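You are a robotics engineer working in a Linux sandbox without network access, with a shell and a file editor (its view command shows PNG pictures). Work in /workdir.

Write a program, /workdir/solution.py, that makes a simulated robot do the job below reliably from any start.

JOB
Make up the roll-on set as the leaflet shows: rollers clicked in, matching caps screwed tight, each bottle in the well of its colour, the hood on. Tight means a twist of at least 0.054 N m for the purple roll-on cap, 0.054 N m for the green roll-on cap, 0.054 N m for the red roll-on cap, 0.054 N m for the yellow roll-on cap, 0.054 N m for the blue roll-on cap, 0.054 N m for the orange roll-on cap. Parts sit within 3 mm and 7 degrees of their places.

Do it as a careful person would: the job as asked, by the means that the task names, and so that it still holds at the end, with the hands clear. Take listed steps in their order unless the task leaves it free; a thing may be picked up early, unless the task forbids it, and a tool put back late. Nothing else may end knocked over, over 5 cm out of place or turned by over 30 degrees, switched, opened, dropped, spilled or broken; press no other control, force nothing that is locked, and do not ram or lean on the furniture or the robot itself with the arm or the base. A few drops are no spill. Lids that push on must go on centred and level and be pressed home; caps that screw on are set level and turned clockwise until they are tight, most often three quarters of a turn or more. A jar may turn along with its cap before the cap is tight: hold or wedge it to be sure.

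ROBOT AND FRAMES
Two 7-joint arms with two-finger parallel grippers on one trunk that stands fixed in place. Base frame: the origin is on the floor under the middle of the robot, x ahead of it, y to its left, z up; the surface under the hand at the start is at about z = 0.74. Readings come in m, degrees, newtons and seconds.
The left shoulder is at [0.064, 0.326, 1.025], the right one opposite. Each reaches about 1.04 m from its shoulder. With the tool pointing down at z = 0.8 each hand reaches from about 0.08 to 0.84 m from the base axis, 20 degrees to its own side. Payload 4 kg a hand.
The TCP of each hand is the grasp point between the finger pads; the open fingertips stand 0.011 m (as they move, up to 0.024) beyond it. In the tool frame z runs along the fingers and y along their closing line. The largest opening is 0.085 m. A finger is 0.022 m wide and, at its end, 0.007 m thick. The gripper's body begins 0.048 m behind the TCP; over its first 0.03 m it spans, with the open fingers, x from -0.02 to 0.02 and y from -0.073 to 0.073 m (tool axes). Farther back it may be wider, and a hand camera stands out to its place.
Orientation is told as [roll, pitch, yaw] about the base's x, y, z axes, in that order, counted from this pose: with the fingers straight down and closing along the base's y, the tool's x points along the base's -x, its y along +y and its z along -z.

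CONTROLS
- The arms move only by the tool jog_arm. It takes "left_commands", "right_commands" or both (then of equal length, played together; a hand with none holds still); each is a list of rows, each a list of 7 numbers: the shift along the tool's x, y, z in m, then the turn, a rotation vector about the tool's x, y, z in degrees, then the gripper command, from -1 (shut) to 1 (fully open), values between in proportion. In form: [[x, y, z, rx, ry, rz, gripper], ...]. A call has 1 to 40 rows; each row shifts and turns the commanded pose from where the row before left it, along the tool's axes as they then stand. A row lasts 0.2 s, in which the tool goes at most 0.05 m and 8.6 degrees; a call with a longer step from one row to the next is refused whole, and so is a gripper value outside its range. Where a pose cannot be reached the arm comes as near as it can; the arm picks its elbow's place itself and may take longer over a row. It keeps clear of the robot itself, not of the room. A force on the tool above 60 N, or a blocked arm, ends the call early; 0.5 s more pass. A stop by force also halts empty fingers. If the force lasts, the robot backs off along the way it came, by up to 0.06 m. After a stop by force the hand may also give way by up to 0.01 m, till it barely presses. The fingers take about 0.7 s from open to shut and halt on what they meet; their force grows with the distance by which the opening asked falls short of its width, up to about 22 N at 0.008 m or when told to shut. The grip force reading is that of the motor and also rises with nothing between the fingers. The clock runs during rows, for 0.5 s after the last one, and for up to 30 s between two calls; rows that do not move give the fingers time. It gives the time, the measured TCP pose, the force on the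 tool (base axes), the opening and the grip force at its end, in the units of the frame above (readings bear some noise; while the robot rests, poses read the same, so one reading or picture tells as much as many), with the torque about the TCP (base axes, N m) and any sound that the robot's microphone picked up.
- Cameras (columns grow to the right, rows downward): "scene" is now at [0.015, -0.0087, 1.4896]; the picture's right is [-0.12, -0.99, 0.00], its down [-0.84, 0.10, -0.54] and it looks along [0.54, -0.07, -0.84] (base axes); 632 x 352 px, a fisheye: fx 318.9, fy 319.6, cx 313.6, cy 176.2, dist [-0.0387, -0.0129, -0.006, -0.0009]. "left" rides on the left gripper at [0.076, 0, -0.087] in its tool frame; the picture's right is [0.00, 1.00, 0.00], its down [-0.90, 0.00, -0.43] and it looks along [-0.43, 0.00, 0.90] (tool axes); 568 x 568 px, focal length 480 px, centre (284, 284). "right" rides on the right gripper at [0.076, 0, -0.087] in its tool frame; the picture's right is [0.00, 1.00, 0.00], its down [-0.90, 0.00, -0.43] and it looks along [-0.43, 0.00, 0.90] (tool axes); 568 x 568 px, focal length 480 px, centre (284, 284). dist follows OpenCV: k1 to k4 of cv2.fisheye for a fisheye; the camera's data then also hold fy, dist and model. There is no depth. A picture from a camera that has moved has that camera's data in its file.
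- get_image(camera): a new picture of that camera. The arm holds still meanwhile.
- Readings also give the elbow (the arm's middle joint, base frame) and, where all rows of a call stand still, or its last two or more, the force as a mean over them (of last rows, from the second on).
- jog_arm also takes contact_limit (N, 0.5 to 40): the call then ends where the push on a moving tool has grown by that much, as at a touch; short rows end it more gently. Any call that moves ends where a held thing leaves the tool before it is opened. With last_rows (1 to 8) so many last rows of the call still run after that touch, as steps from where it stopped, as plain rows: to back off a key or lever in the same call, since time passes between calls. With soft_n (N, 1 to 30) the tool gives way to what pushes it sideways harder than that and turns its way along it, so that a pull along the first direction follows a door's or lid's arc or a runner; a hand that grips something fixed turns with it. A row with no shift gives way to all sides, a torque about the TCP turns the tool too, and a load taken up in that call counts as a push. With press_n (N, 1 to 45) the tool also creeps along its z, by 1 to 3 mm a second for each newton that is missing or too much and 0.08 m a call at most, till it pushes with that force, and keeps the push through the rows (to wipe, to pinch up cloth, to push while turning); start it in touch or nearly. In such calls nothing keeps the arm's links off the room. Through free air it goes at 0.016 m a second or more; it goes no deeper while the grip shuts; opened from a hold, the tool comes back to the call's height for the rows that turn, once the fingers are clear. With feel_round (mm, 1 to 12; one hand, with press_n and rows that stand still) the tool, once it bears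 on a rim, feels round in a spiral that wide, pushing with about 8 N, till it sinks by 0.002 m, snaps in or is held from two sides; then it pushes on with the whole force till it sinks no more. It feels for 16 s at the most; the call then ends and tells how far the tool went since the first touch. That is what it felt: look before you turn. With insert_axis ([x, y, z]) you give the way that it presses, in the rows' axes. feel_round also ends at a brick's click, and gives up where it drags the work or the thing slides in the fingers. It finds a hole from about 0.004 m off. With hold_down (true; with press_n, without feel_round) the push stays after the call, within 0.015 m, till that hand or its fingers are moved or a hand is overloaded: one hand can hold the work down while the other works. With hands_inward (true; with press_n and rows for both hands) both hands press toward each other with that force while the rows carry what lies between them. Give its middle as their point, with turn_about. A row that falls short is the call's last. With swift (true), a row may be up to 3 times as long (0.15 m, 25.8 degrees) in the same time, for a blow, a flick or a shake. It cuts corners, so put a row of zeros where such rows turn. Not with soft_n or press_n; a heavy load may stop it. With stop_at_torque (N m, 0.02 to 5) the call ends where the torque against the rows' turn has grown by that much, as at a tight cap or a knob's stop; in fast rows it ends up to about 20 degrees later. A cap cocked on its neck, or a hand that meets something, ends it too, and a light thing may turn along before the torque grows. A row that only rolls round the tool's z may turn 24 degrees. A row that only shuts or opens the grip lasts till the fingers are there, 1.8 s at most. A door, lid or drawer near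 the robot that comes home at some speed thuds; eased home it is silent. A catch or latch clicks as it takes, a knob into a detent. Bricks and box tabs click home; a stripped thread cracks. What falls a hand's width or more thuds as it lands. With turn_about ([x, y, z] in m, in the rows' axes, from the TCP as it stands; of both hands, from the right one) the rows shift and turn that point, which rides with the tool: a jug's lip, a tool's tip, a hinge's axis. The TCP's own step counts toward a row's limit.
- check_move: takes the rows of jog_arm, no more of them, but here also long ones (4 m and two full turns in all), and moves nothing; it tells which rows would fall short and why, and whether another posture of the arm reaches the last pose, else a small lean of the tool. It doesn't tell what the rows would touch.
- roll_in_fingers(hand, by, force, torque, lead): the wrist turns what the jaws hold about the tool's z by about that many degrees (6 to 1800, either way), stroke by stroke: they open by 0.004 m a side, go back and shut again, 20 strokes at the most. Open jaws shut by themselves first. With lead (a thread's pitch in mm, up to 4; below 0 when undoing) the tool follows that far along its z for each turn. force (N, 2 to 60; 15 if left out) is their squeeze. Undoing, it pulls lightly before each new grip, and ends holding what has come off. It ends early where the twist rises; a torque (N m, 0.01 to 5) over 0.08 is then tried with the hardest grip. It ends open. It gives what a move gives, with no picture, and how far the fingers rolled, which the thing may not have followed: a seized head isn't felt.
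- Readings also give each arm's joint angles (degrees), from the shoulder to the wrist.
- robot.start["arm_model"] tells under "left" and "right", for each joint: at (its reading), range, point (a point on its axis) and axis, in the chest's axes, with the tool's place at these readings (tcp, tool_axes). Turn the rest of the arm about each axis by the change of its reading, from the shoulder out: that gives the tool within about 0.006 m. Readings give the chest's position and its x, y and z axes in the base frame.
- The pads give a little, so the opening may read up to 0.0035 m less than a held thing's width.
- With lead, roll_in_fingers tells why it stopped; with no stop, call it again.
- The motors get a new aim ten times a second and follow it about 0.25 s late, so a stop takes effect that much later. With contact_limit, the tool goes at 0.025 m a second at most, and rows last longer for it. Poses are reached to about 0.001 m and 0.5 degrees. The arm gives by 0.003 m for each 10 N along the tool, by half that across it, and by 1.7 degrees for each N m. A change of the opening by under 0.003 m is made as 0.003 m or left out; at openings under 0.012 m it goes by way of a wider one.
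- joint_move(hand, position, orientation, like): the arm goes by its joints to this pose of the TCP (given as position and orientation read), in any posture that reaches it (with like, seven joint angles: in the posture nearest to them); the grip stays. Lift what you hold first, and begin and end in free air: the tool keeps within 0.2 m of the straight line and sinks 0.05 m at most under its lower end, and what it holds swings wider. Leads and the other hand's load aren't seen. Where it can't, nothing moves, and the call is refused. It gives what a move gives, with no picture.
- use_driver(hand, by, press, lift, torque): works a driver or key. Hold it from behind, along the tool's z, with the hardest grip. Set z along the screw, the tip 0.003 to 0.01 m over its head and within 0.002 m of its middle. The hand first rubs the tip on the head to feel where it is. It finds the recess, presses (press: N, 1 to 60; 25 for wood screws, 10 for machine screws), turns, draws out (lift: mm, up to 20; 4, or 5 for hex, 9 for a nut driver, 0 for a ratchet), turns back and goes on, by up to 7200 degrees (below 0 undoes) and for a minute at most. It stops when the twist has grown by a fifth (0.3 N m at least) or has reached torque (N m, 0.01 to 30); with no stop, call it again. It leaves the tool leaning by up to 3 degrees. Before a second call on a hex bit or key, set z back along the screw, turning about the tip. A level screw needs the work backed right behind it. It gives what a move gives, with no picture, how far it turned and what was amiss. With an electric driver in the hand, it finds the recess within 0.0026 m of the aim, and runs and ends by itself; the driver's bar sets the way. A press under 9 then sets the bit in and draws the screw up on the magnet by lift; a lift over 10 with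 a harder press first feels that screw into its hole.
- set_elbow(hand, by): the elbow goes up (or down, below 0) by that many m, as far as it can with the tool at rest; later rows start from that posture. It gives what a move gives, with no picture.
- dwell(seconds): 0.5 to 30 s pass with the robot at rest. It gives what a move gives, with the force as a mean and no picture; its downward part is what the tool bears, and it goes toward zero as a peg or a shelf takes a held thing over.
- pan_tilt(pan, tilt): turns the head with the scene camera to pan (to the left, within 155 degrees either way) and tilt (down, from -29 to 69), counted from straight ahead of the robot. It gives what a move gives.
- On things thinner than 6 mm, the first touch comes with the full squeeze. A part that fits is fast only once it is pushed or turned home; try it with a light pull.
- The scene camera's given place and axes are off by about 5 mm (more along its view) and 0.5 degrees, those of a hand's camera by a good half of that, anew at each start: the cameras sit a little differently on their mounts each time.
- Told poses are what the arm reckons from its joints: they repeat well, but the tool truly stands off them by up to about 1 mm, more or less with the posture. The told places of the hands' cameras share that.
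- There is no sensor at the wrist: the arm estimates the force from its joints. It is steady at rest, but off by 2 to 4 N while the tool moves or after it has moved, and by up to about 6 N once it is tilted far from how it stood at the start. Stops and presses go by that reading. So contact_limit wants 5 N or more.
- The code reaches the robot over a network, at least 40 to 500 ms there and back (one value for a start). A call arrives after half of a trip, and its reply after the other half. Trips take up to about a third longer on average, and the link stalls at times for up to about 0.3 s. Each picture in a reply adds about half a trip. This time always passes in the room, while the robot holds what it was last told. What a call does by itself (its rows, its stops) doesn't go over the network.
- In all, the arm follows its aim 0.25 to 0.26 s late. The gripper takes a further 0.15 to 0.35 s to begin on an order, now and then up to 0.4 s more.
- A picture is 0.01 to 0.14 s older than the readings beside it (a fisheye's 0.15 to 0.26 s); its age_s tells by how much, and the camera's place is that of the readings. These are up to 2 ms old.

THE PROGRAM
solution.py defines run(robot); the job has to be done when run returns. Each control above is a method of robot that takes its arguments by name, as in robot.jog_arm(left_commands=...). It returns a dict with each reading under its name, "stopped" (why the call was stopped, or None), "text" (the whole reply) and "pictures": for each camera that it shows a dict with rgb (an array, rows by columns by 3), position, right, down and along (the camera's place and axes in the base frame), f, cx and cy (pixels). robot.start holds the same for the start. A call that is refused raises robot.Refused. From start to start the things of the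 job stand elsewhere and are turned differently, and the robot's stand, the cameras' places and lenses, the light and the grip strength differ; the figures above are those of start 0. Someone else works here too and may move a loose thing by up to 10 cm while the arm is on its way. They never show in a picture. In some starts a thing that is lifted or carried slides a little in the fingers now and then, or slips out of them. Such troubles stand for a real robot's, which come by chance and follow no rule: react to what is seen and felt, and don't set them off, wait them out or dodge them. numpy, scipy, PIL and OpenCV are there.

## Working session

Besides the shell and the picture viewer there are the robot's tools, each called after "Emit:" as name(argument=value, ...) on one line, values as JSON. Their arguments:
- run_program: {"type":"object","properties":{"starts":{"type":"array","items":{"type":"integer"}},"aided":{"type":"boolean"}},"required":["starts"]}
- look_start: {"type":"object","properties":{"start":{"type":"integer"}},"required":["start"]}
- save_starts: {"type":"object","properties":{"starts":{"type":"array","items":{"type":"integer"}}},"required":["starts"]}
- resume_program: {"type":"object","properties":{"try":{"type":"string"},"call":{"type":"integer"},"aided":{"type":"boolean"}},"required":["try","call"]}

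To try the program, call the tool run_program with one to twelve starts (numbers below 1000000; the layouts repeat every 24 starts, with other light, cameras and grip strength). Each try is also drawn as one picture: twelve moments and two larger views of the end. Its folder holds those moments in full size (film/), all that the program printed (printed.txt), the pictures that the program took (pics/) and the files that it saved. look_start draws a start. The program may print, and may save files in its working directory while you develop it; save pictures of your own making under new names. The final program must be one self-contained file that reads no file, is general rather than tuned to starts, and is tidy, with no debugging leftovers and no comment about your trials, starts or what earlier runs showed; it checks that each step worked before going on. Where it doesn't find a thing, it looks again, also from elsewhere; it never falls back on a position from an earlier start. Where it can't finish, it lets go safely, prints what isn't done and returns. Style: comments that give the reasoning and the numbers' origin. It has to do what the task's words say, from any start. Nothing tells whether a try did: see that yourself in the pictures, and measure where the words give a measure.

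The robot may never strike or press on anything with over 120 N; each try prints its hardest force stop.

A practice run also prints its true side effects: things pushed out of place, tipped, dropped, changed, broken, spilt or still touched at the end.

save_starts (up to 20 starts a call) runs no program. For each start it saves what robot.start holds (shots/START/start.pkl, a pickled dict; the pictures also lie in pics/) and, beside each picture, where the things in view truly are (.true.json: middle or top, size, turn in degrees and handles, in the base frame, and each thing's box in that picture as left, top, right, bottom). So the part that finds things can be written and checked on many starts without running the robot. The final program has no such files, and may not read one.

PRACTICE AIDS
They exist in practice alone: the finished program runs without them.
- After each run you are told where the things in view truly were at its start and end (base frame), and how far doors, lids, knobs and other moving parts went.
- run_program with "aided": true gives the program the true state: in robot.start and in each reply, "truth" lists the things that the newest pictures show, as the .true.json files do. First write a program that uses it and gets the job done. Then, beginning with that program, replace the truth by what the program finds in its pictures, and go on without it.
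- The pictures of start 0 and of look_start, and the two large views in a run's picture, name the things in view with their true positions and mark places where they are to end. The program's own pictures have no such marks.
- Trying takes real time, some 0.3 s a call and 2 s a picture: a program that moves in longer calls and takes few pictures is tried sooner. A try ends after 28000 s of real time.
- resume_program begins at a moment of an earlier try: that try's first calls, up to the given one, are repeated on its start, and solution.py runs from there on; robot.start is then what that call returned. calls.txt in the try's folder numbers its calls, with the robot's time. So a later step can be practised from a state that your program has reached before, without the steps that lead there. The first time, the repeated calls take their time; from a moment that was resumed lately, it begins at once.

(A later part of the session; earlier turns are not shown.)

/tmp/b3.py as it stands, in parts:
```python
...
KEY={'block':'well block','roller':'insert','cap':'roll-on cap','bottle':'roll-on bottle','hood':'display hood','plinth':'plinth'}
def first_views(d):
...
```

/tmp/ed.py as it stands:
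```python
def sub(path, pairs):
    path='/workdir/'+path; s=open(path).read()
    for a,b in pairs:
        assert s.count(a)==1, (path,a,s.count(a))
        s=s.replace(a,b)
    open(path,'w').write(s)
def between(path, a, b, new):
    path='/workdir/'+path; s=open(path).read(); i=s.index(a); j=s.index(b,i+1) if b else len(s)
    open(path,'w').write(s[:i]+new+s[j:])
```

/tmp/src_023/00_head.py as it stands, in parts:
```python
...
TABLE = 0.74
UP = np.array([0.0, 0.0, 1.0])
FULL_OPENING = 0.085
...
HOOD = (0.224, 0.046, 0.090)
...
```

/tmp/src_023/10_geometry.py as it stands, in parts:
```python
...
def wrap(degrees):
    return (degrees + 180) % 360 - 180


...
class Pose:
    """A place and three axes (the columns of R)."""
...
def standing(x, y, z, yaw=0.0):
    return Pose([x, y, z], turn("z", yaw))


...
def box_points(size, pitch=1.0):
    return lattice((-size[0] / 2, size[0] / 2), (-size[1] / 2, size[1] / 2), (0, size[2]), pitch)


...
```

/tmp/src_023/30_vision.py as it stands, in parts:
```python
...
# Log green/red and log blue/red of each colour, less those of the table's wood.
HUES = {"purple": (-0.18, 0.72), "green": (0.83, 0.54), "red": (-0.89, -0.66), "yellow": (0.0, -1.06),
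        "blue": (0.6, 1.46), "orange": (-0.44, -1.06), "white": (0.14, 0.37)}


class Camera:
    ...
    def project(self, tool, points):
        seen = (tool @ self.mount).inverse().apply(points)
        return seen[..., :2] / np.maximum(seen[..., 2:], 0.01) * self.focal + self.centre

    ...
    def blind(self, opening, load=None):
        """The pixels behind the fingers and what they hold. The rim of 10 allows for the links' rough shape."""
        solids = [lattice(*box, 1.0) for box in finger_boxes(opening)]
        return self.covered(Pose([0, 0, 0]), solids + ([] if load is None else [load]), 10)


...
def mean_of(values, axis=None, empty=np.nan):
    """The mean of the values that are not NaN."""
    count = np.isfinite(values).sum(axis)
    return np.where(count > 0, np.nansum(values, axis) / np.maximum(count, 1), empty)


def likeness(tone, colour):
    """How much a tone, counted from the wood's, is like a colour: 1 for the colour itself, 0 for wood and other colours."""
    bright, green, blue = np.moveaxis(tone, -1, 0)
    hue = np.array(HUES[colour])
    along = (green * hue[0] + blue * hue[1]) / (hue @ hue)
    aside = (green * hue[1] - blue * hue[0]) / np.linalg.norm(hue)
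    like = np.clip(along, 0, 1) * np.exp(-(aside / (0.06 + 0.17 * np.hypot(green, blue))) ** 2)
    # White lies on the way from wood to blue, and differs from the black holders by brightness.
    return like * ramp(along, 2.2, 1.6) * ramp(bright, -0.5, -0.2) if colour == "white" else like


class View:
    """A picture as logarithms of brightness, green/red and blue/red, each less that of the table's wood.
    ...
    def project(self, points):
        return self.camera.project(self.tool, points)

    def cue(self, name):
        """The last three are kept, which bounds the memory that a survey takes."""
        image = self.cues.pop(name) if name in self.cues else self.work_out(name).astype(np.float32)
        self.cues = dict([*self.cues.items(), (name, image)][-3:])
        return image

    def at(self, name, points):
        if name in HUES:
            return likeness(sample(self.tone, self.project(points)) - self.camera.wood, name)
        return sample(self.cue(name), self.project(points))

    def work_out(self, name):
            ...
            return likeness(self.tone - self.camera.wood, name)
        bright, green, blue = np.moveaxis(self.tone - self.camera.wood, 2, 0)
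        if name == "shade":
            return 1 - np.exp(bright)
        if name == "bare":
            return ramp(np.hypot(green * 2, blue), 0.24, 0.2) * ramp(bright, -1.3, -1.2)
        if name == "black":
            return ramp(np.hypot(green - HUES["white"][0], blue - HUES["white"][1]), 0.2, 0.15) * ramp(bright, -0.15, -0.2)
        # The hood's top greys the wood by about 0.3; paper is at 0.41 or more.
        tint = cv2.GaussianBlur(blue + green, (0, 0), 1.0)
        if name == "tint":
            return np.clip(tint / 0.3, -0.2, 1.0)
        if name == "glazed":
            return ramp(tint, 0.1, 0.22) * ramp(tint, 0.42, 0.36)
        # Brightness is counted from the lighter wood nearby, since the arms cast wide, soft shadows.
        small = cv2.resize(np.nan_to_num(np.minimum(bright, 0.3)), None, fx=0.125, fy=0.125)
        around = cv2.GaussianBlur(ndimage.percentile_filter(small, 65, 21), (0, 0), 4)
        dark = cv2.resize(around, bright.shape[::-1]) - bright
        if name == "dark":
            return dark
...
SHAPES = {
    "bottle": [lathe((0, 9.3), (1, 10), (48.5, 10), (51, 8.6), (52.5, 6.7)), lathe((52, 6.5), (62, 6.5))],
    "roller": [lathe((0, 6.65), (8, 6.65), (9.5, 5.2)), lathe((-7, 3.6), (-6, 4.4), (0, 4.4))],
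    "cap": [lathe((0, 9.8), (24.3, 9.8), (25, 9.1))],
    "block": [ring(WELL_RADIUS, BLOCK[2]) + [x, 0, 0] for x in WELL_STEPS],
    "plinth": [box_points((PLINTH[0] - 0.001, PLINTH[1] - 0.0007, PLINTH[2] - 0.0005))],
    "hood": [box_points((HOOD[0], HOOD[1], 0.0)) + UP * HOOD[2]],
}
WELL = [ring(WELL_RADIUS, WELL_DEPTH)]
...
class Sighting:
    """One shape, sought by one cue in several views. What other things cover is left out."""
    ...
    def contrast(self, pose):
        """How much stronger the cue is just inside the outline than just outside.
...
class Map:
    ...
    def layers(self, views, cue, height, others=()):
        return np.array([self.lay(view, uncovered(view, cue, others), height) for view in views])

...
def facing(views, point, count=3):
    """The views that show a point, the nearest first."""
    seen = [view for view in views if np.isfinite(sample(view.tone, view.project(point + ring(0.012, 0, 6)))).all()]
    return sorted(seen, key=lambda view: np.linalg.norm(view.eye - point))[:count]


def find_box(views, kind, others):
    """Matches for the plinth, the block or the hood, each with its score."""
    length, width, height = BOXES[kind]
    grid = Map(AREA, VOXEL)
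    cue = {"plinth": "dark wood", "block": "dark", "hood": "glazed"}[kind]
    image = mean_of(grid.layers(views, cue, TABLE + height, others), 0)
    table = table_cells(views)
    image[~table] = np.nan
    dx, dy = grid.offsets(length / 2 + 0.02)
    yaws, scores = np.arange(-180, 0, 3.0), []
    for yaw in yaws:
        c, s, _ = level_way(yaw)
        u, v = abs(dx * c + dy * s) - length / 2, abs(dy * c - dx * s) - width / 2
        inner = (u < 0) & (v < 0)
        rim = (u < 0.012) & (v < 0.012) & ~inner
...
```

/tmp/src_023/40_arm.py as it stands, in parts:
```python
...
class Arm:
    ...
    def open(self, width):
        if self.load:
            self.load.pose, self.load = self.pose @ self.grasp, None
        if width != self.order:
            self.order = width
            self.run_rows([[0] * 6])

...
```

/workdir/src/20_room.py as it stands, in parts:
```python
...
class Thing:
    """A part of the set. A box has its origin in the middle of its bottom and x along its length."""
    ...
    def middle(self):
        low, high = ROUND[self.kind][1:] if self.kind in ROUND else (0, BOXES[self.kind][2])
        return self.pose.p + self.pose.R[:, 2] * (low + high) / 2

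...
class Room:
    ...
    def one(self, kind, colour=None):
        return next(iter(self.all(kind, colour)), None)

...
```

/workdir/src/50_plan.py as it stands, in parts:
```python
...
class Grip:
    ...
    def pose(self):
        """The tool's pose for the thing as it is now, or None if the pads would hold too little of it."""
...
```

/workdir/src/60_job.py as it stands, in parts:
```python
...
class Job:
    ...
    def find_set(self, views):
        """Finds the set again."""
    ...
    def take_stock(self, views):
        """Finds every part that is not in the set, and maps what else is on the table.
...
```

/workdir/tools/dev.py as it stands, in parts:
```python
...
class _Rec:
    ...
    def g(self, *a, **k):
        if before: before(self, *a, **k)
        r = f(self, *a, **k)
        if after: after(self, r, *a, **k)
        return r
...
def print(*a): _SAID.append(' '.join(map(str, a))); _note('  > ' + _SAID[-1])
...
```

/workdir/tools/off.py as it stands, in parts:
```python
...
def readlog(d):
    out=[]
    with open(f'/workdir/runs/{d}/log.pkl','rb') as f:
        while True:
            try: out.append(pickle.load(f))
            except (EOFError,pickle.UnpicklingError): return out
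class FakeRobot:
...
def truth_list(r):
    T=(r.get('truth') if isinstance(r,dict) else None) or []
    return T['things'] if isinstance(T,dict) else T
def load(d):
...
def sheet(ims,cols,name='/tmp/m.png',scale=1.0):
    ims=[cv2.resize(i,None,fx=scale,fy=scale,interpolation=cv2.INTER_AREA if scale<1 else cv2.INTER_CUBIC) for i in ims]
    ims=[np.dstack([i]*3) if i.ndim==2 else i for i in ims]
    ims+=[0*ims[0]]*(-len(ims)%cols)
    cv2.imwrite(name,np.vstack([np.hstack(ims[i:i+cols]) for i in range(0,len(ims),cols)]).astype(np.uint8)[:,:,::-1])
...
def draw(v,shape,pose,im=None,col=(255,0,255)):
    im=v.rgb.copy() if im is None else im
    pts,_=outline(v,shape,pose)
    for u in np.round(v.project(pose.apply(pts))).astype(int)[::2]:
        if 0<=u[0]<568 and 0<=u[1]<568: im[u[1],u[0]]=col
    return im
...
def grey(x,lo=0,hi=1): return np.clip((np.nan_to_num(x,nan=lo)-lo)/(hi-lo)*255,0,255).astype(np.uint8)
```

View /tmp/m.png

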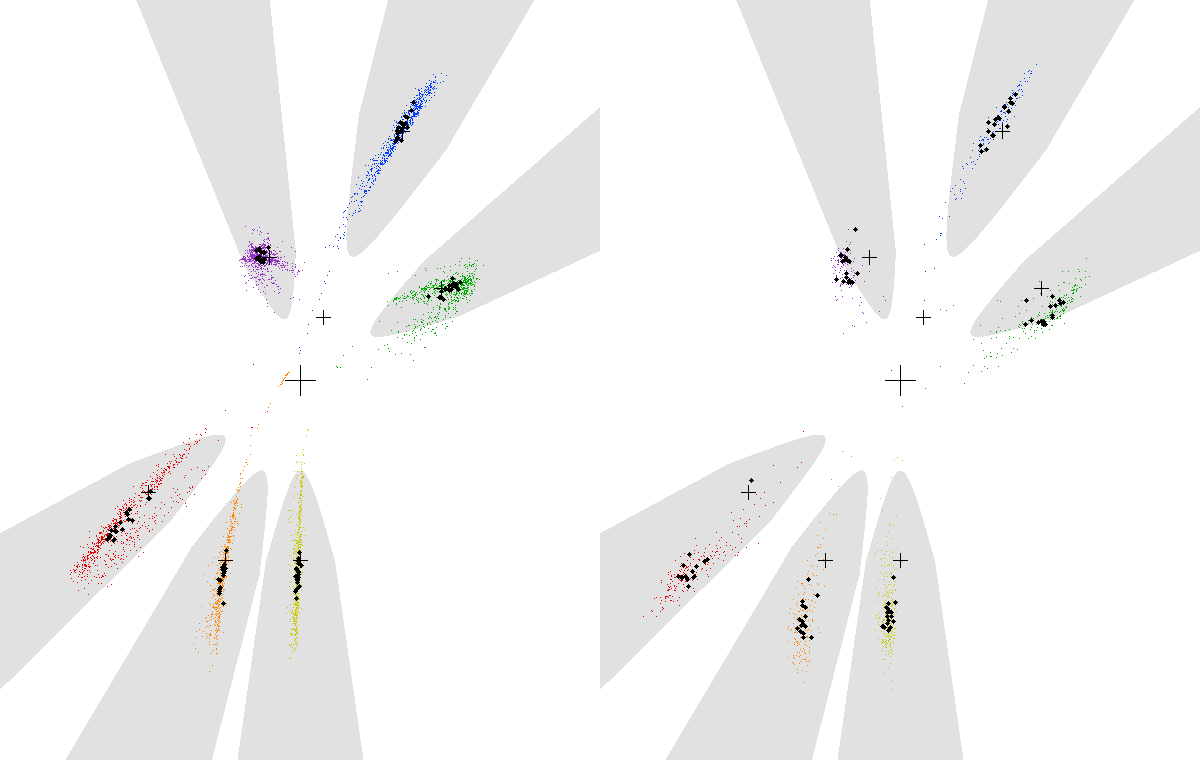

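```bash
cd /workdir; cat > /tmp/e9.py <<'E'
exec(open('/tmp/ed.py').read())
sub('src/30_vision.py',[("""HUES = {"purple": (-0.18, 0.72), "green": (0.83, 0.54), "red": (-0.89, -0.66), "yellow": (0.0, -1.06),
        "blue": (0.6, 1.46), "orange": (-0.44, -1.06), "white": (0.14, 0.37)}
""","""HUES = {"purple": (-0.3, 0.64), "green": (0.83, 0.4), "red": (-0.86, -0.72), "yellow": (-0.03, -1.06),
        "blue": (0.58, 1.46), "orange": (-0.43, -1.06), "white": (0.14, 0.37)}
"""),
("""    like = np.clip(along, 0, 1) * np.exp(-(aside / (0.06 + 0.17 * np.hypot(green, blue))) ** 2)
""","""    # Warm light from the table moves purple and green across their hue, and the others only along it.
    spread = 0.33 if colour in ("purple", "green") else 0.17
    like = np.clip(along, 0, 1) * np.exp(-(aside / (0.06 + spread * np.hypot(green, blue))) ** 2)
""")])
E
python /tmp/e9.py
cat > /tmp/b4.py <<'E'
"""survey benchmark: every survey of the logs"""
exec(open('/tmp/b3.py').read().split("if __name__")[0])
import re
def surveys(d):
    """cached: list of (call, shots) with camera data, truth"""
    f=f'/tmp/sv/{d}.pkl'
    if not os.path.exists(f):
        os.makedirs('/tmp/sv',exist_ok=True)
        job,V=first_views(d); L=readlog(d); job.L=L; S=[]
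        for n in [int(x) for x in re.findall(r'^survey +\(call (\d+)',open(f'/workdir/runs/{d}/notes.txt').read(),re.M)]:
            ns=[i for i in range(n,len(L)) if L[i][0]=='get_image'][:21]
            if len(ns)<21: continue
            shots=[]
            for i in ns:
                at(job,i); a=job.arms[L[i][1]['camera']=='right']; shots.append((a.name,L[i][2]['pictures'][a.name]['rgb'],a.pose.p,a.pose.R,truth_list(L[i][2])))
            ks=[int(g.split('state')[1][:-4]) for g in glob.glob(f'/workdir/runs/{d}/state*.pkl')]; ks=[k for k in ks if k>=ns[-1]]
            fitted=[t for t in pickle.load(open(f'/workdir/runs/{d}/state{min(ks)}.pkl','rb'))['things'] if t['fitted']] if n and ks else [] if not n else None
            if fitted is not None: S.append((n,shots,fitted))
        pickle.dump((L[0][2],[(a.camera.mount.p,a.camera.mount.R,a.camera.wood) for a in job.arms],S),open(f,'wb'))
    return pickle.load(open(f,'rb'))
def each(d,only=None):
    start,cams,S=surveys(d)
    for n,shots,fitted in S:
        if only is not None and n not in only: continue
        job=Job(FakeRobot(start))
        for a,(p,R,w) in zip(job.arms,cams): a.camera.mount=Pose(p,R); a.camera.wood=w
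        V=[]
        for name,rgb,p,R,tr in shots:
            c=job.arms[name=='right'].camera; v=View(rgb,c,Pose(p,R),c.blind(FULL_OPENING)); v.rgb=rgb; v.truth=tr; V.append(v)
        for dd in fitted:
            t=Thing(dd['kind'],None); t.__dict__.update(dd); t.pose=Pose(*dd['pose']); job.room.things.append(t)
        T=list({(t['name'],tuple(t['centre'])):t for v in V for t in v.truth}.values())
        yield n,job,V,T
def error(t,T):
    c=[x for x in T if KEY[t.kind] in x['name'] and (t.kind=='roller' or (t.colour or '') in x['name'])]
    return min([1000*np.linalg.norm((t.middle-x['centre'])[:2]) for x in c],default=-1)
if __name__=='__main__':
  for d in sys.argv[1:]:
    for n,job,V,T in each(d):
        t0=time.process_time()
        if job.room.fitted('plinth'): job.find_set(V)
        job.take_stock(V)
        bad=[(str(t),round(float(error(t,T)),1),np.round(t.middle[:2],3).tolist()) for t in job.room.things if error(t,T)>3 or error(t,T)<0 and not t.fitted]
        print(d,n,len(job.room.things),'%.0fs'%(time.process_time()-t0),bad,flush=True)
E
df -h /tmp /workdir | tail -2; D=($(ls runs | grep '^02[2-6]')); echo ${#D[@]}; export OMP_NUM_THREADS=1; (python /tmp/b4.py ${D[@]:0:12} > /tmp/b4a.txt 2>&1 &) ; timeout 570 python /tmp/b4.py ${D[@]:12} > /tmp/b4b.txt 2>&1; cat /tmp/b4a.txt /tmp/b4b.txt | grep -v Warn
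```

```text
/dev/vda        252G   13G   69G  16% /
/dev/vda        252G   13G   69G  16% /
22
022_start1 0 21 55s []
022_start11 0 21 46s []
022_start11 175 21 26s []
022_start2 0 21 41s [('yellow cap', -1.0, [0.774, -0.209]), ('orange cap', -1.0, [0.464, -0.036])]
022_start2 367 21 19s []
022_start2 1118 21 9s []
022_start3 0 20 48s []
022_start3 151 21 32s []
022_start4 0 20 37s [('blue cap', -1.0, [0.331, -0.253]), ('orange cap', -1.0, [0.53, 0.097])]
022_start4 203 21 29s [('orange cap', -1.0, [0.53, 0.097])]
022_start4 736 21 21s [('orange cap', -1.0, [0.53, 0.097])]
022_start6 0 21 43s []
022_start8 0 21 33s []
022_start8 475 21 16s [('roller', 3.2, [0.783, -0.155])]
022_start8 629 21 16s [('orange cap', -1.0, [0.517, 0.015])]
022_start8 835 21 15s [('orange cap', -1.0, [0.517, 0.015])]
022_start8 1043 21 16s [('yellow cap', -1.0, [0.503, -0.293]), ('blue cap', -1.0, [0.513, -0.141]), ('orange cap', -1.0, [0.517, 0.014]), ('roller', 3.1, [0.783, -0.155])]
022_start8 1241 21 16s [('yellow cap', -1.0, [0.503, -0.293]), ('blue cap', -1.0, [0.513, -0.141]), ('orange cap', -1.0, [0.517, 0.015])]
024_start24 0 21 56s []
024_start48 0 21 48s [('orange cap', -1.0, [0.576, 0.266])]
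025_start24 0 21 43s [('hood', 8.3, [0.748, 0.018])]
025_start48 0 21 39s [('orange cap', -1.0, [0.576, 0.266])]
026_start1 0 21 47s [('plinth', 16.6, [0.7, -0.092])]
026_start1 98 21 39s []
026_start1 189 21 32s [('orange cap', -1.0, [0.805, 0.122])]
026_start1 281 21 30s []
026_start1 372 21 33s []
026_start1 465 21 37s []
026_start12 0 21 33s []
026_start12 533 21 15s [('orange cap', -1.0, [0.383, -0.012])]
026_start12 631 21 15s []
026_start13 0 20 33s [('orange cap', -1.0, [0.792, 0.236])]
026_start13 152 21 22s []
```

```bash
cd /workdir; cat > /tmp/a8.py <<'E'
exec(open('/tmp/b4.py').read().split("if __name__")[0])
ims=[]
for n,job,V,T in each('026_start15',[0]):
    t=[x for x in T if 'hood' in x['name']][0]; true=standing(*t['centre'][:2],TABLE,t['yaw'])
    print(n,t['centre'],t['yaw'])
    F=find_box(V,'hood',[])
    for th,s in F: print(th.pose.p,th.pose.yaw,s)
    near=facing(V,true.p+UP*0.09,4); print('true contrast',Sighting(near,SHAPES['hood'],'tint').contrast(true))
    for v in near[:3]: ims.append(draw(v,SHAPES['hood'],true))
    for v in near[:3]: ims.append(np.dstack([grey(v.cue('glazed'))]*3))
sheet(ims,3,scale=0.8)
E
OMP_NUM_THREADS=1 python /tmp/a8.py 2>&1 | grep -v Warn
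```

```text
Traceback (most recent call last):
  File "/tmp/a8.py", line 1, in <module>
    exec(open('/tmp/b4.py').read().split("if __name__")[0])
    ~~~~^^^^^^^^^^^^^^^^^^^^^^^^^^^^^^^^^^^^^^^^^^^^^^^^^^^
  File "<string>", line 2
    exec(open('/tmp/b3.py').read().split("
                                         ^
SyntaxError: unterminated string literal (detected at line 2)
```

View /tmp/m.png

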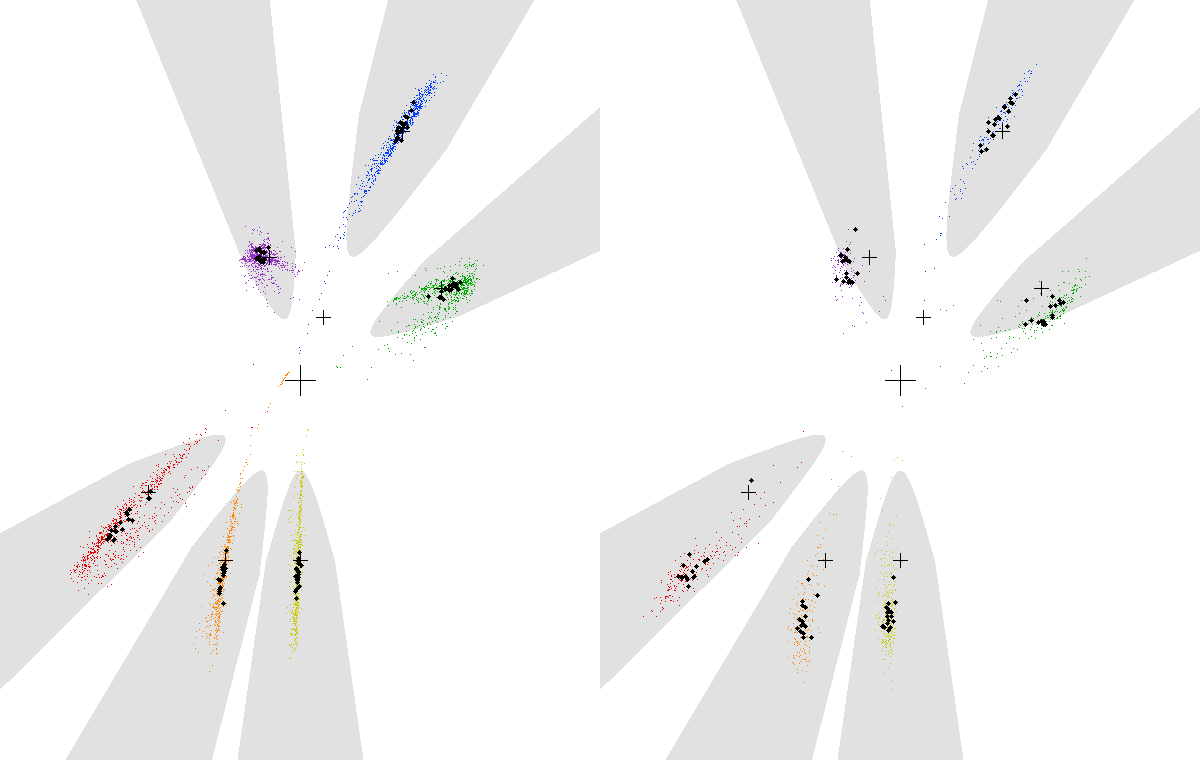

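```bash
cd /workdir; python - <<'E'
a=open('/tmp/b3.py').read().split("if __name__")[0]; b=open('/tmp/b4.py').read().split('\n',2)[2]
open('/workdir/tools/sv.py','w').write(a+b.split("\nif __name__")[0]+'\n')
open('/tmp/b4n.py','w').write("exec(open('/workdir/tools/sv.py').read())\nif __name__"+b.split("\nif __name__")[1])
E
sed -i "1s/.*/exec(open('\/workdir\/tools\/sv.py').read())/" /tmp/a8.py; OMP_NUM_THREADS=1 python /tmp/a8.py 2>&1 | grep -v Warn
```

```text
0 [0.835, -0.09, 0.794] -90.0
[ 0.816  -0.0884  0.74  ] -90.07088361564391 0.46145284
[ 0.7452 -0.6174  0.74  ] -173.23166782651825 0.2343877
[ 0.8151 -0.0539  0.74  ] -89.62963963909299 0.29568708
[ 0.7345 -0.5738  0.74  ] -5.130231086439865 0.23261163
true contrast 0.12317814636264159
```

View /tmp/m.png

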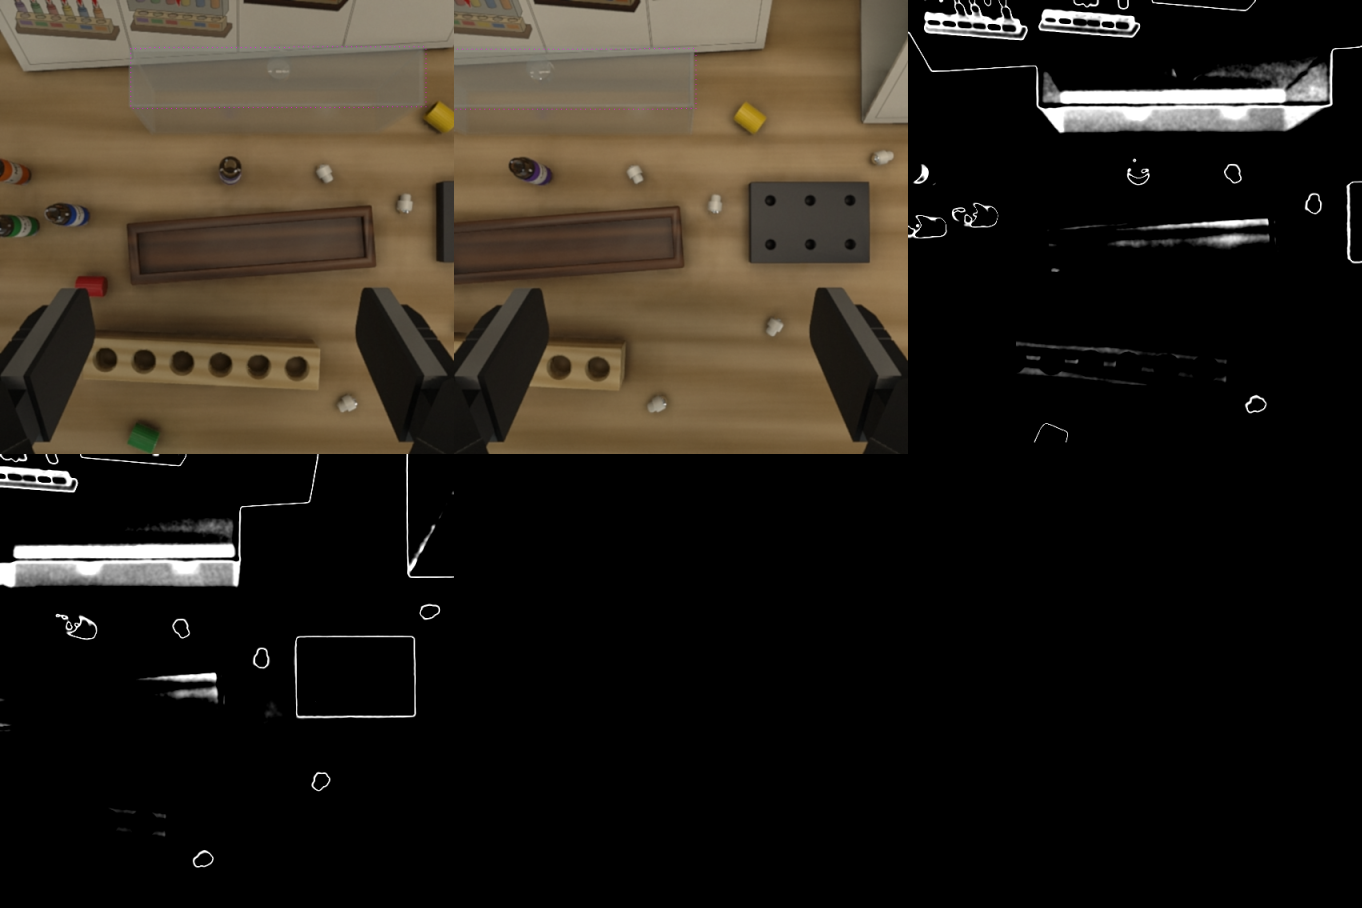

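```bash
cd /workdir; cat /tmp/b4a.txt | tail -n +19 | grep -v Warn; cat > /tmp/e10.py <<'E'
exec(open('/tmp/ed.py').read())
sub('src/30_vision.py',[("""    "hood": [box_points((HOOD[0], HOOD[1], 0.0)) + UP * HOOD[2]],
""","""    "hood": [box_points(HOOD)],
"""),
("""        # The hood's top greys the wood by about 0.3; paper is at 0.41 or more.
""","""        # A wall of the hood greys the wood by 0.2 and its top by 0.3; two of them, or paper, are at 0.41 or more.
"""),
("np.clip(tint / 0.3, -0.2, 1.0)","np.clip(tint / 0.2, -0.2, 1.0)"),
("""    image = mean_of(grid.layers(views, cue, TABLE + height, others), 0)
""","""    # The wood under the hood shows through just one pane, wherever it is seen from.
    image = mean_of(grid.layers(views, cue, TABLE + height * (kind != "hood"), others), 0)
""")])
E
python /tmp/e10.py
cat > /tmp/bx.py <<'E'
exec(open('/workdir/tools/sv.py').read())
for d in sys.argv[2:]:
  for n,job,V,T in each(d):
    out=[]; others=[t for t in job.room.things]
    for kind in ('block','plinth','hood'):
        if job.room.one(kind): continue
        t=[x for x in T if KEY[kind] in x['name']][0]
        if kind[0] in sys.argv[1]:
            F=sorted(find_box(V,kind,others),key=lambda m:-m[1])
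            if not F: out.append(kind+' NONE'); continue
            th=F[0][0]; e=1000*(th.pose.p-t['centre'])[:2]; rest=[s for x,s in F if np.linalg.norm(x.pose.p-th.pose.p)>0.005]
            out.append('%s x=%.2f %.2f/%.2f e %4.1f %4.1f %4.1f%s'%(kind,t['centre'][0],F[0][1],max(rest,default=0),*e,wrap(2*(th.pose.yaw-t['yaw']))/2,' <<<<' if np.linalg.norm(e)>3 else ''))
        others.append(Thing(kind,standing(*t['centre'][:2],TABLE,t['yaw'])))
    print('%-12s %4d'%(d,n),' | '.join(out),flush=True)
E
export OMP_NUM_THREADS=1; ls runs | grep '^02[2-6]' | xargs -n 11 -P 2 timeout 560 python /tmp/bx.py ph 2>&1 | grep -v Warn | sort
```

```text
022_start8 1333 21 16s [('red cap', -1.0, [0.543, 0.159]), ('yellow cap', -1.0, [0.503, -0.293]), ('blue cap', -1.0, [0.513, -0.141]), ('orange cap', -1.0, [0.517, 0.014])]
022_start8 1425 21 15s [('green cap', -1.0, [0.705, 0.224]), ('red cap', -1.0, [0.543, 0.159]), ('yellow cap', -1.0, [0.503, -0.293]), ('blue cap', -1.0, [0.513, -0.141]), ('orange cap', -1.0, [0.517, 0.015]), ('roller', 3.1, [0.783, -0.155])]
022_start8 1520 21 15s [('yellow cap', -1.0, [0.503, -0.293]), ('blue cap', -1.0, [0.513, -0.141]), ('orange cap', -1.0, [0.517, 0.014])]
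022_start8 1613 21 15s [('red cap', -1.0, [0.543, 0.159]), ('yellow cap', -1.0, [0.503, -0.293]), ('blue cap', -1.0, [0.513, -0.141]), ('orange cap', -1.0, [0.517, 0.014])]
022_start1      0 plinth x=0.70 0.68/0.37 e  0.8 -0.4  0.2 | hood x=0.79 0.40/0.38 e 43.3 -20.2 -2.9 <<<<
022_start11     0 plinth x=0.67 0.74/0.26 e  0.9  0.9 -0.1 | hood x=0.76 0.37/0.34 e -69.3 -60.8 84.4 <<<<
022_start11   175 hood x=0.76 0.38/0.34 e 48.0 -17.3  0.9 <<<<
022_start2      0 plinth x=0.68 0.71/0.31 e  0.6 -0.0  0.1 | hood x=0.77 0.62/0.28 e -0.5 -0.2 -0.6
022_start2    367 hood x=0.77 0.37/0.31 e 13.9 -2.0 -0.5 <<<<
022_start2   1118 hood x=0.77 0.33/0.31 e 25.1 -2.3  7.4 <<<<
022_start3      0 plinth x=0.64 0.72/0.23 e  0.4 -0.2  0.2 | hood x=0.75 0.36/0.31 e 185.0 -435.0 -6.0 <<<<
022_start3    151 hood x=0.75 0.33/0.33 e 29.0 10.2 11.2 <<<<
022_start4      0 plinth x=0.60 0.71/0.34 e -0.8 -1.0 -0.5 | hood x=0.74 0.48/0.40 e 196.0 -418.0 -12.0 <<<<
022_start4    203 hood x=0.74 0.40/0.33 e -65.3 -61.0 88.1 <<<<
022_start4    736 hood x=0.74 0.29/0.27 e -61.4 -41.4 87.4 <<<<
022_start6      0 plinth x=0.73 0.68/0.45 e -0.2 -0.1 -0.2 | hood x=0.83 0.51/0.40 e 25.3  0.7 -0.2 <<<<
022_start8      0 plinth x=0.69 0.74/0.32 e  1.3  0.0  0.6 | hood x=0.78 0.43/0.38 e -57.6 -58.1 80.1 <<<<
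022_start8    475 hood x=0.78 0.56/0.44 e 23.5  1.2  0.4 <<<<
022_start8    629 hood x=0.78 0.34/0.34 e 15.8 10.7 -8.9 <<<<
022_start8    835 hood x=0.78 0.33/0.30 e 36.7 -0.6 -5.1 <<<<
022_start8   1043 hood x=0.78 0.54/0.51 e 21.8  1.7 -0.2 <<<<
022_start8   1241 hood x=0.78 0.26/0.26 e 31.1 22.9  1.7 <<<<
022_start8   1333 hood x=0.78 0.46/0.37 e 17.2  1.0 -0.7 <<<<
022_start8   1425 hood x=0.78 0.48/0.48 e 14.9 23.0 -0.5 <<<<
022_start8   1520 hood x=0.78 0.26/0.24 e 75.4 -502.9 44.6 <<<<
022_start8   1613 hood x=0.78 0.52/0.48 e 21.3  1.8 -0.2 <<<<
022_start9      0 plinth x=0.63 0.62/0.25 e -0.1  0.9  0.6 | hood x=0.41 0.64/0.30 e -0.7 -0.3 -0.2
022_start9    687 hood x=0.36 0.52/0.35 e  0.2  0.5  0.3
022_start9   1362 hood x=0.36 0.65/0.22 e -0.1  1.0 -0.1
022_start9   1450 hood x=0.36 0.54/0.24 e -0.1  0.2 -0.1
022_start9   1524 hood x=0.36 0.58/0.28 e  0.1  0.2  0.0
022_start9   1679 hood x=0.36 0.29/0.26 e -24.0  1.6 -0.1 <<<<
022_start9   1764 hood x=0.36 0.57/0.27 e  0.2  0.2 -0.1
023_start0      0 plinth x=0.64 0.71/0.27 e -0.4 -0.3 -0.0 | hood x=0.75 0.29/0.27 e -58.6 85.1 66.6 <<<<
023_start0    597 hood x=0.75 0.42/0.35 e  9.5 27.3 -0.1 <<<<
023_start0    674 hood x=0.75 0.37/0.28 e -3.4 -390.8  4.0 <<<<
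023_start0    812 hood x=0.68 0.61/0.29 e -0.6 -1.6  0.1
023_start1      0 plinth x=0.70 0.67/0.38 e  1.2 -0.2  0.2 | hood x=0.79 0.48/0.48 e 14.9 25.9  0.1 <<<<
023_start1     97 hood x=0.79 0.52/0.44 e 22.4 -0.3  0.0 <<<<
023_start1    188 hood x=0.79 0.46/0.36 e 13.7 -10.4 -0.0 <<<<
023_start1    279 hood x=0.79 0.34/0.31 e 30.2  0.0 -3.2 <<<<
023_start1    369 hood x=0.79 0.55/0.52 e 24.6 34.8  0.1 <<<<
023_start1    461 hood x=0.79 0.53/0.48 e  3.4  1.1 -1.1 <<<<
023_start6      0 plinth x=0.73 0.66/0.32 e -0.4 -0.2 -0.2 | hood x=0.83 0.51/0.33 e 24.9  0.7 -0.2 <<<<
023_start6    512 hood x=0.83 0.45/0.45 e 33.0  5.0 -2.0 <<<<
023_start8      0 plinth x=0.69 0.74/0.30 e  1.1  0.0  0.7 | hood x=0.78 0.50/0.46 e 10.9  0.7 -0.3 <<<<
024_start24     0 plinth x=0.64 0.69/0.33 e  0.5 -0.4  0.5 | hood x=0.75 0.75/0.28 e -0.3  0.1 -0.2
024_start48     0 plinth x=0.64 0.72/0.29 e  0.4  0.1  0.4 | hood x=0.75 0.50/0.38 e  1.3 22.4 -0.2 <<<<
025_start24     0 plinth x=0.64 0.70/0.32 e  0.3 -0.3  0.5 | hood x=0.75 0.77/0.28 e -0.3  0.1 -0.2
025_start48     0 plinth x=0.64 0.70/0.30 e  0.4 -0.6  0.4 | hood x=0.75 0.53/0.28 e  0.7 14.6 -0.2 <<<<
026_start1      0 plinth x=0.70 0.58/0.36 e  0.2 -16.6  0.0 <<<< | hood x=0.79 0.47/0.46 e 14.6 -14.4 -0.0 <<<<
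026_start1     98 hood x=0.79 0.51/0.42 e 22.7  0.0 -0.0 <<<<
026_start1    189 hood x=0.79 0.50/0.35 e 13.6  0.1 -0.1 <<<<
026_start1    281 hood x=0.79 0.34/0.27 e 29.4 -0.3 -2.5 <<<<
026_start1    372 hood x=0.79 0.55/0.52 e 24.9 34.2  0.1 <<<<
026_start1    465 hood x=0.79 0.52/0.49 e  3.1 14.8 -0.7 <<<<
026_start12     0 plinth x=0.67 0.77/0.36 e  0.4 -0.3  0.4 | hood x=0.77 0.71/0.35 e  0.6  0.3  0.3
026_start12   533 hood x=0.77 0.74/0.35 e  0.3  0.1  0.3
026_start12   631 hood x=0.77 0.74/0.36 e  0.6  0.8  0.3
026_start13     0 plinth x=0.68 0.73/0.29 e  0.6 -0.4  0.2 | hood x=0.79 0.46/0.39 e 13.4 28.1  0.1 <<<<
026_start13   152 hood x=0.79 0.54/0.51 e 22.8 -37.2  0.1 <<<<
026_start13   734 hood x=0.79 0.50/0.35 e 14.5 -0.5  0.0 <<<<
026_start14     0 plinth x=0.61 0.72/0.41 e  0.5  0.2 -0.1 | hood x=0.71 0.44/0.36 e 225.0 -428.0 -5.0 <<<<
026_start14   323 hood x=0.71 0.66/0.53 e  0.8 -0.4  0.2
026_start15     0 plinth x=0.70 0.70/0.30 e  1.4  1.6  0.2 | hood x=0.83 0.60/0.32 e  3.7  1.1 -0.1 <<<<
026_start15   599 hood x=0.83 0.68/0.32 e  4.3  0.9 -0.1 <<<<
026_start15   682 hood x=0.83 0.63/0.39 e  3.1  0.8  0.1 <<<<
026_start15   765 hood x=0.83 0.54/0.31 e  3.2  0.7 -0.1 <<<<
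026_start15  1393 hood x=0.84 0.82/0.35 e  3.6  0.6 -0.4 <<<<
026_start15  1640 hood x=0.84 0.59/0.33 e  2.8 -0.1 -0.4
026_start15  1728 hood x=0.84 0.51/0.31 e  3.1  1.5 -0.6 <<<<
026_start15  1815 hood x=0.84 0.64/0.34 e  3.0  0.3 -0.3 <<<<
026_start15  1903 hood x=0.84 0.52/0.33 e  3.2  0.5 -0.3 <<<<
026_start15  1990 hood x=0.84 0.84/0.34 e  3.7  1.2 -0.5 <<<<
026_start16     0 plinth x=0.62 0.76/0.24 e  0.7  0.5  0.1 | hood x=0.74 0.57/0.26 e  0.7 19.9  0.1 <<<<
```

```bash
cd /workdir; pkill -f b4.py; cat > /tmp/a9.py <<'E'
exec(open('/workdir/tools/sv.py').read())
ims=[]
for d,k in (('022_start3',0),('022_start4',0),('023_start6',0),('026_start15',0),('022_start9',1679)):
  for n,job,V,T in each(d,[k]):
    t=[x for x in T if 'hood' in x['name']][0]; true=standing(*t['centre'][:2],TABLE,t['yaw'])
    v=facing(V,true.p+UP*0.09,4)[0]; u=v.project(true.p+UP*0.05).astype(int); y0=int(np.clip(u[1]-80,0,408))
    b,g,bl=np.moveaxis(v.tone-v.camera.wood,2,0); tint=cv2.GaussianBlur(g+bl,(0,0),1)
    ims+= [draw(v,SHAPES['hood'],true)[y0:y0+160], cv2.applyColorMap(grey(tint,-0.1,0.7),cv2.COLORMAP_TURBO)[y0:y0+160,:,::-1]]
bar=cv2.applyColorMap(np.tile(np.linspace(0,255,568).astype(np.uint8),(160,1)),cv2.COLORMAP_TURBO)[:,:,::-1].copy()
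for x in np.arange(0,0.7,0.1): cv2.putText(bar,'|%.1f'%x,(int((x+0.1)/0.8*568),80),0,0.5,(0,0,0))
sheet(ims+[bar],2)
E
OMP_NUM_THREADS=1 python /tmp/a9.py 2>&1 | grep -v Warn
```

```text
(no output)
```

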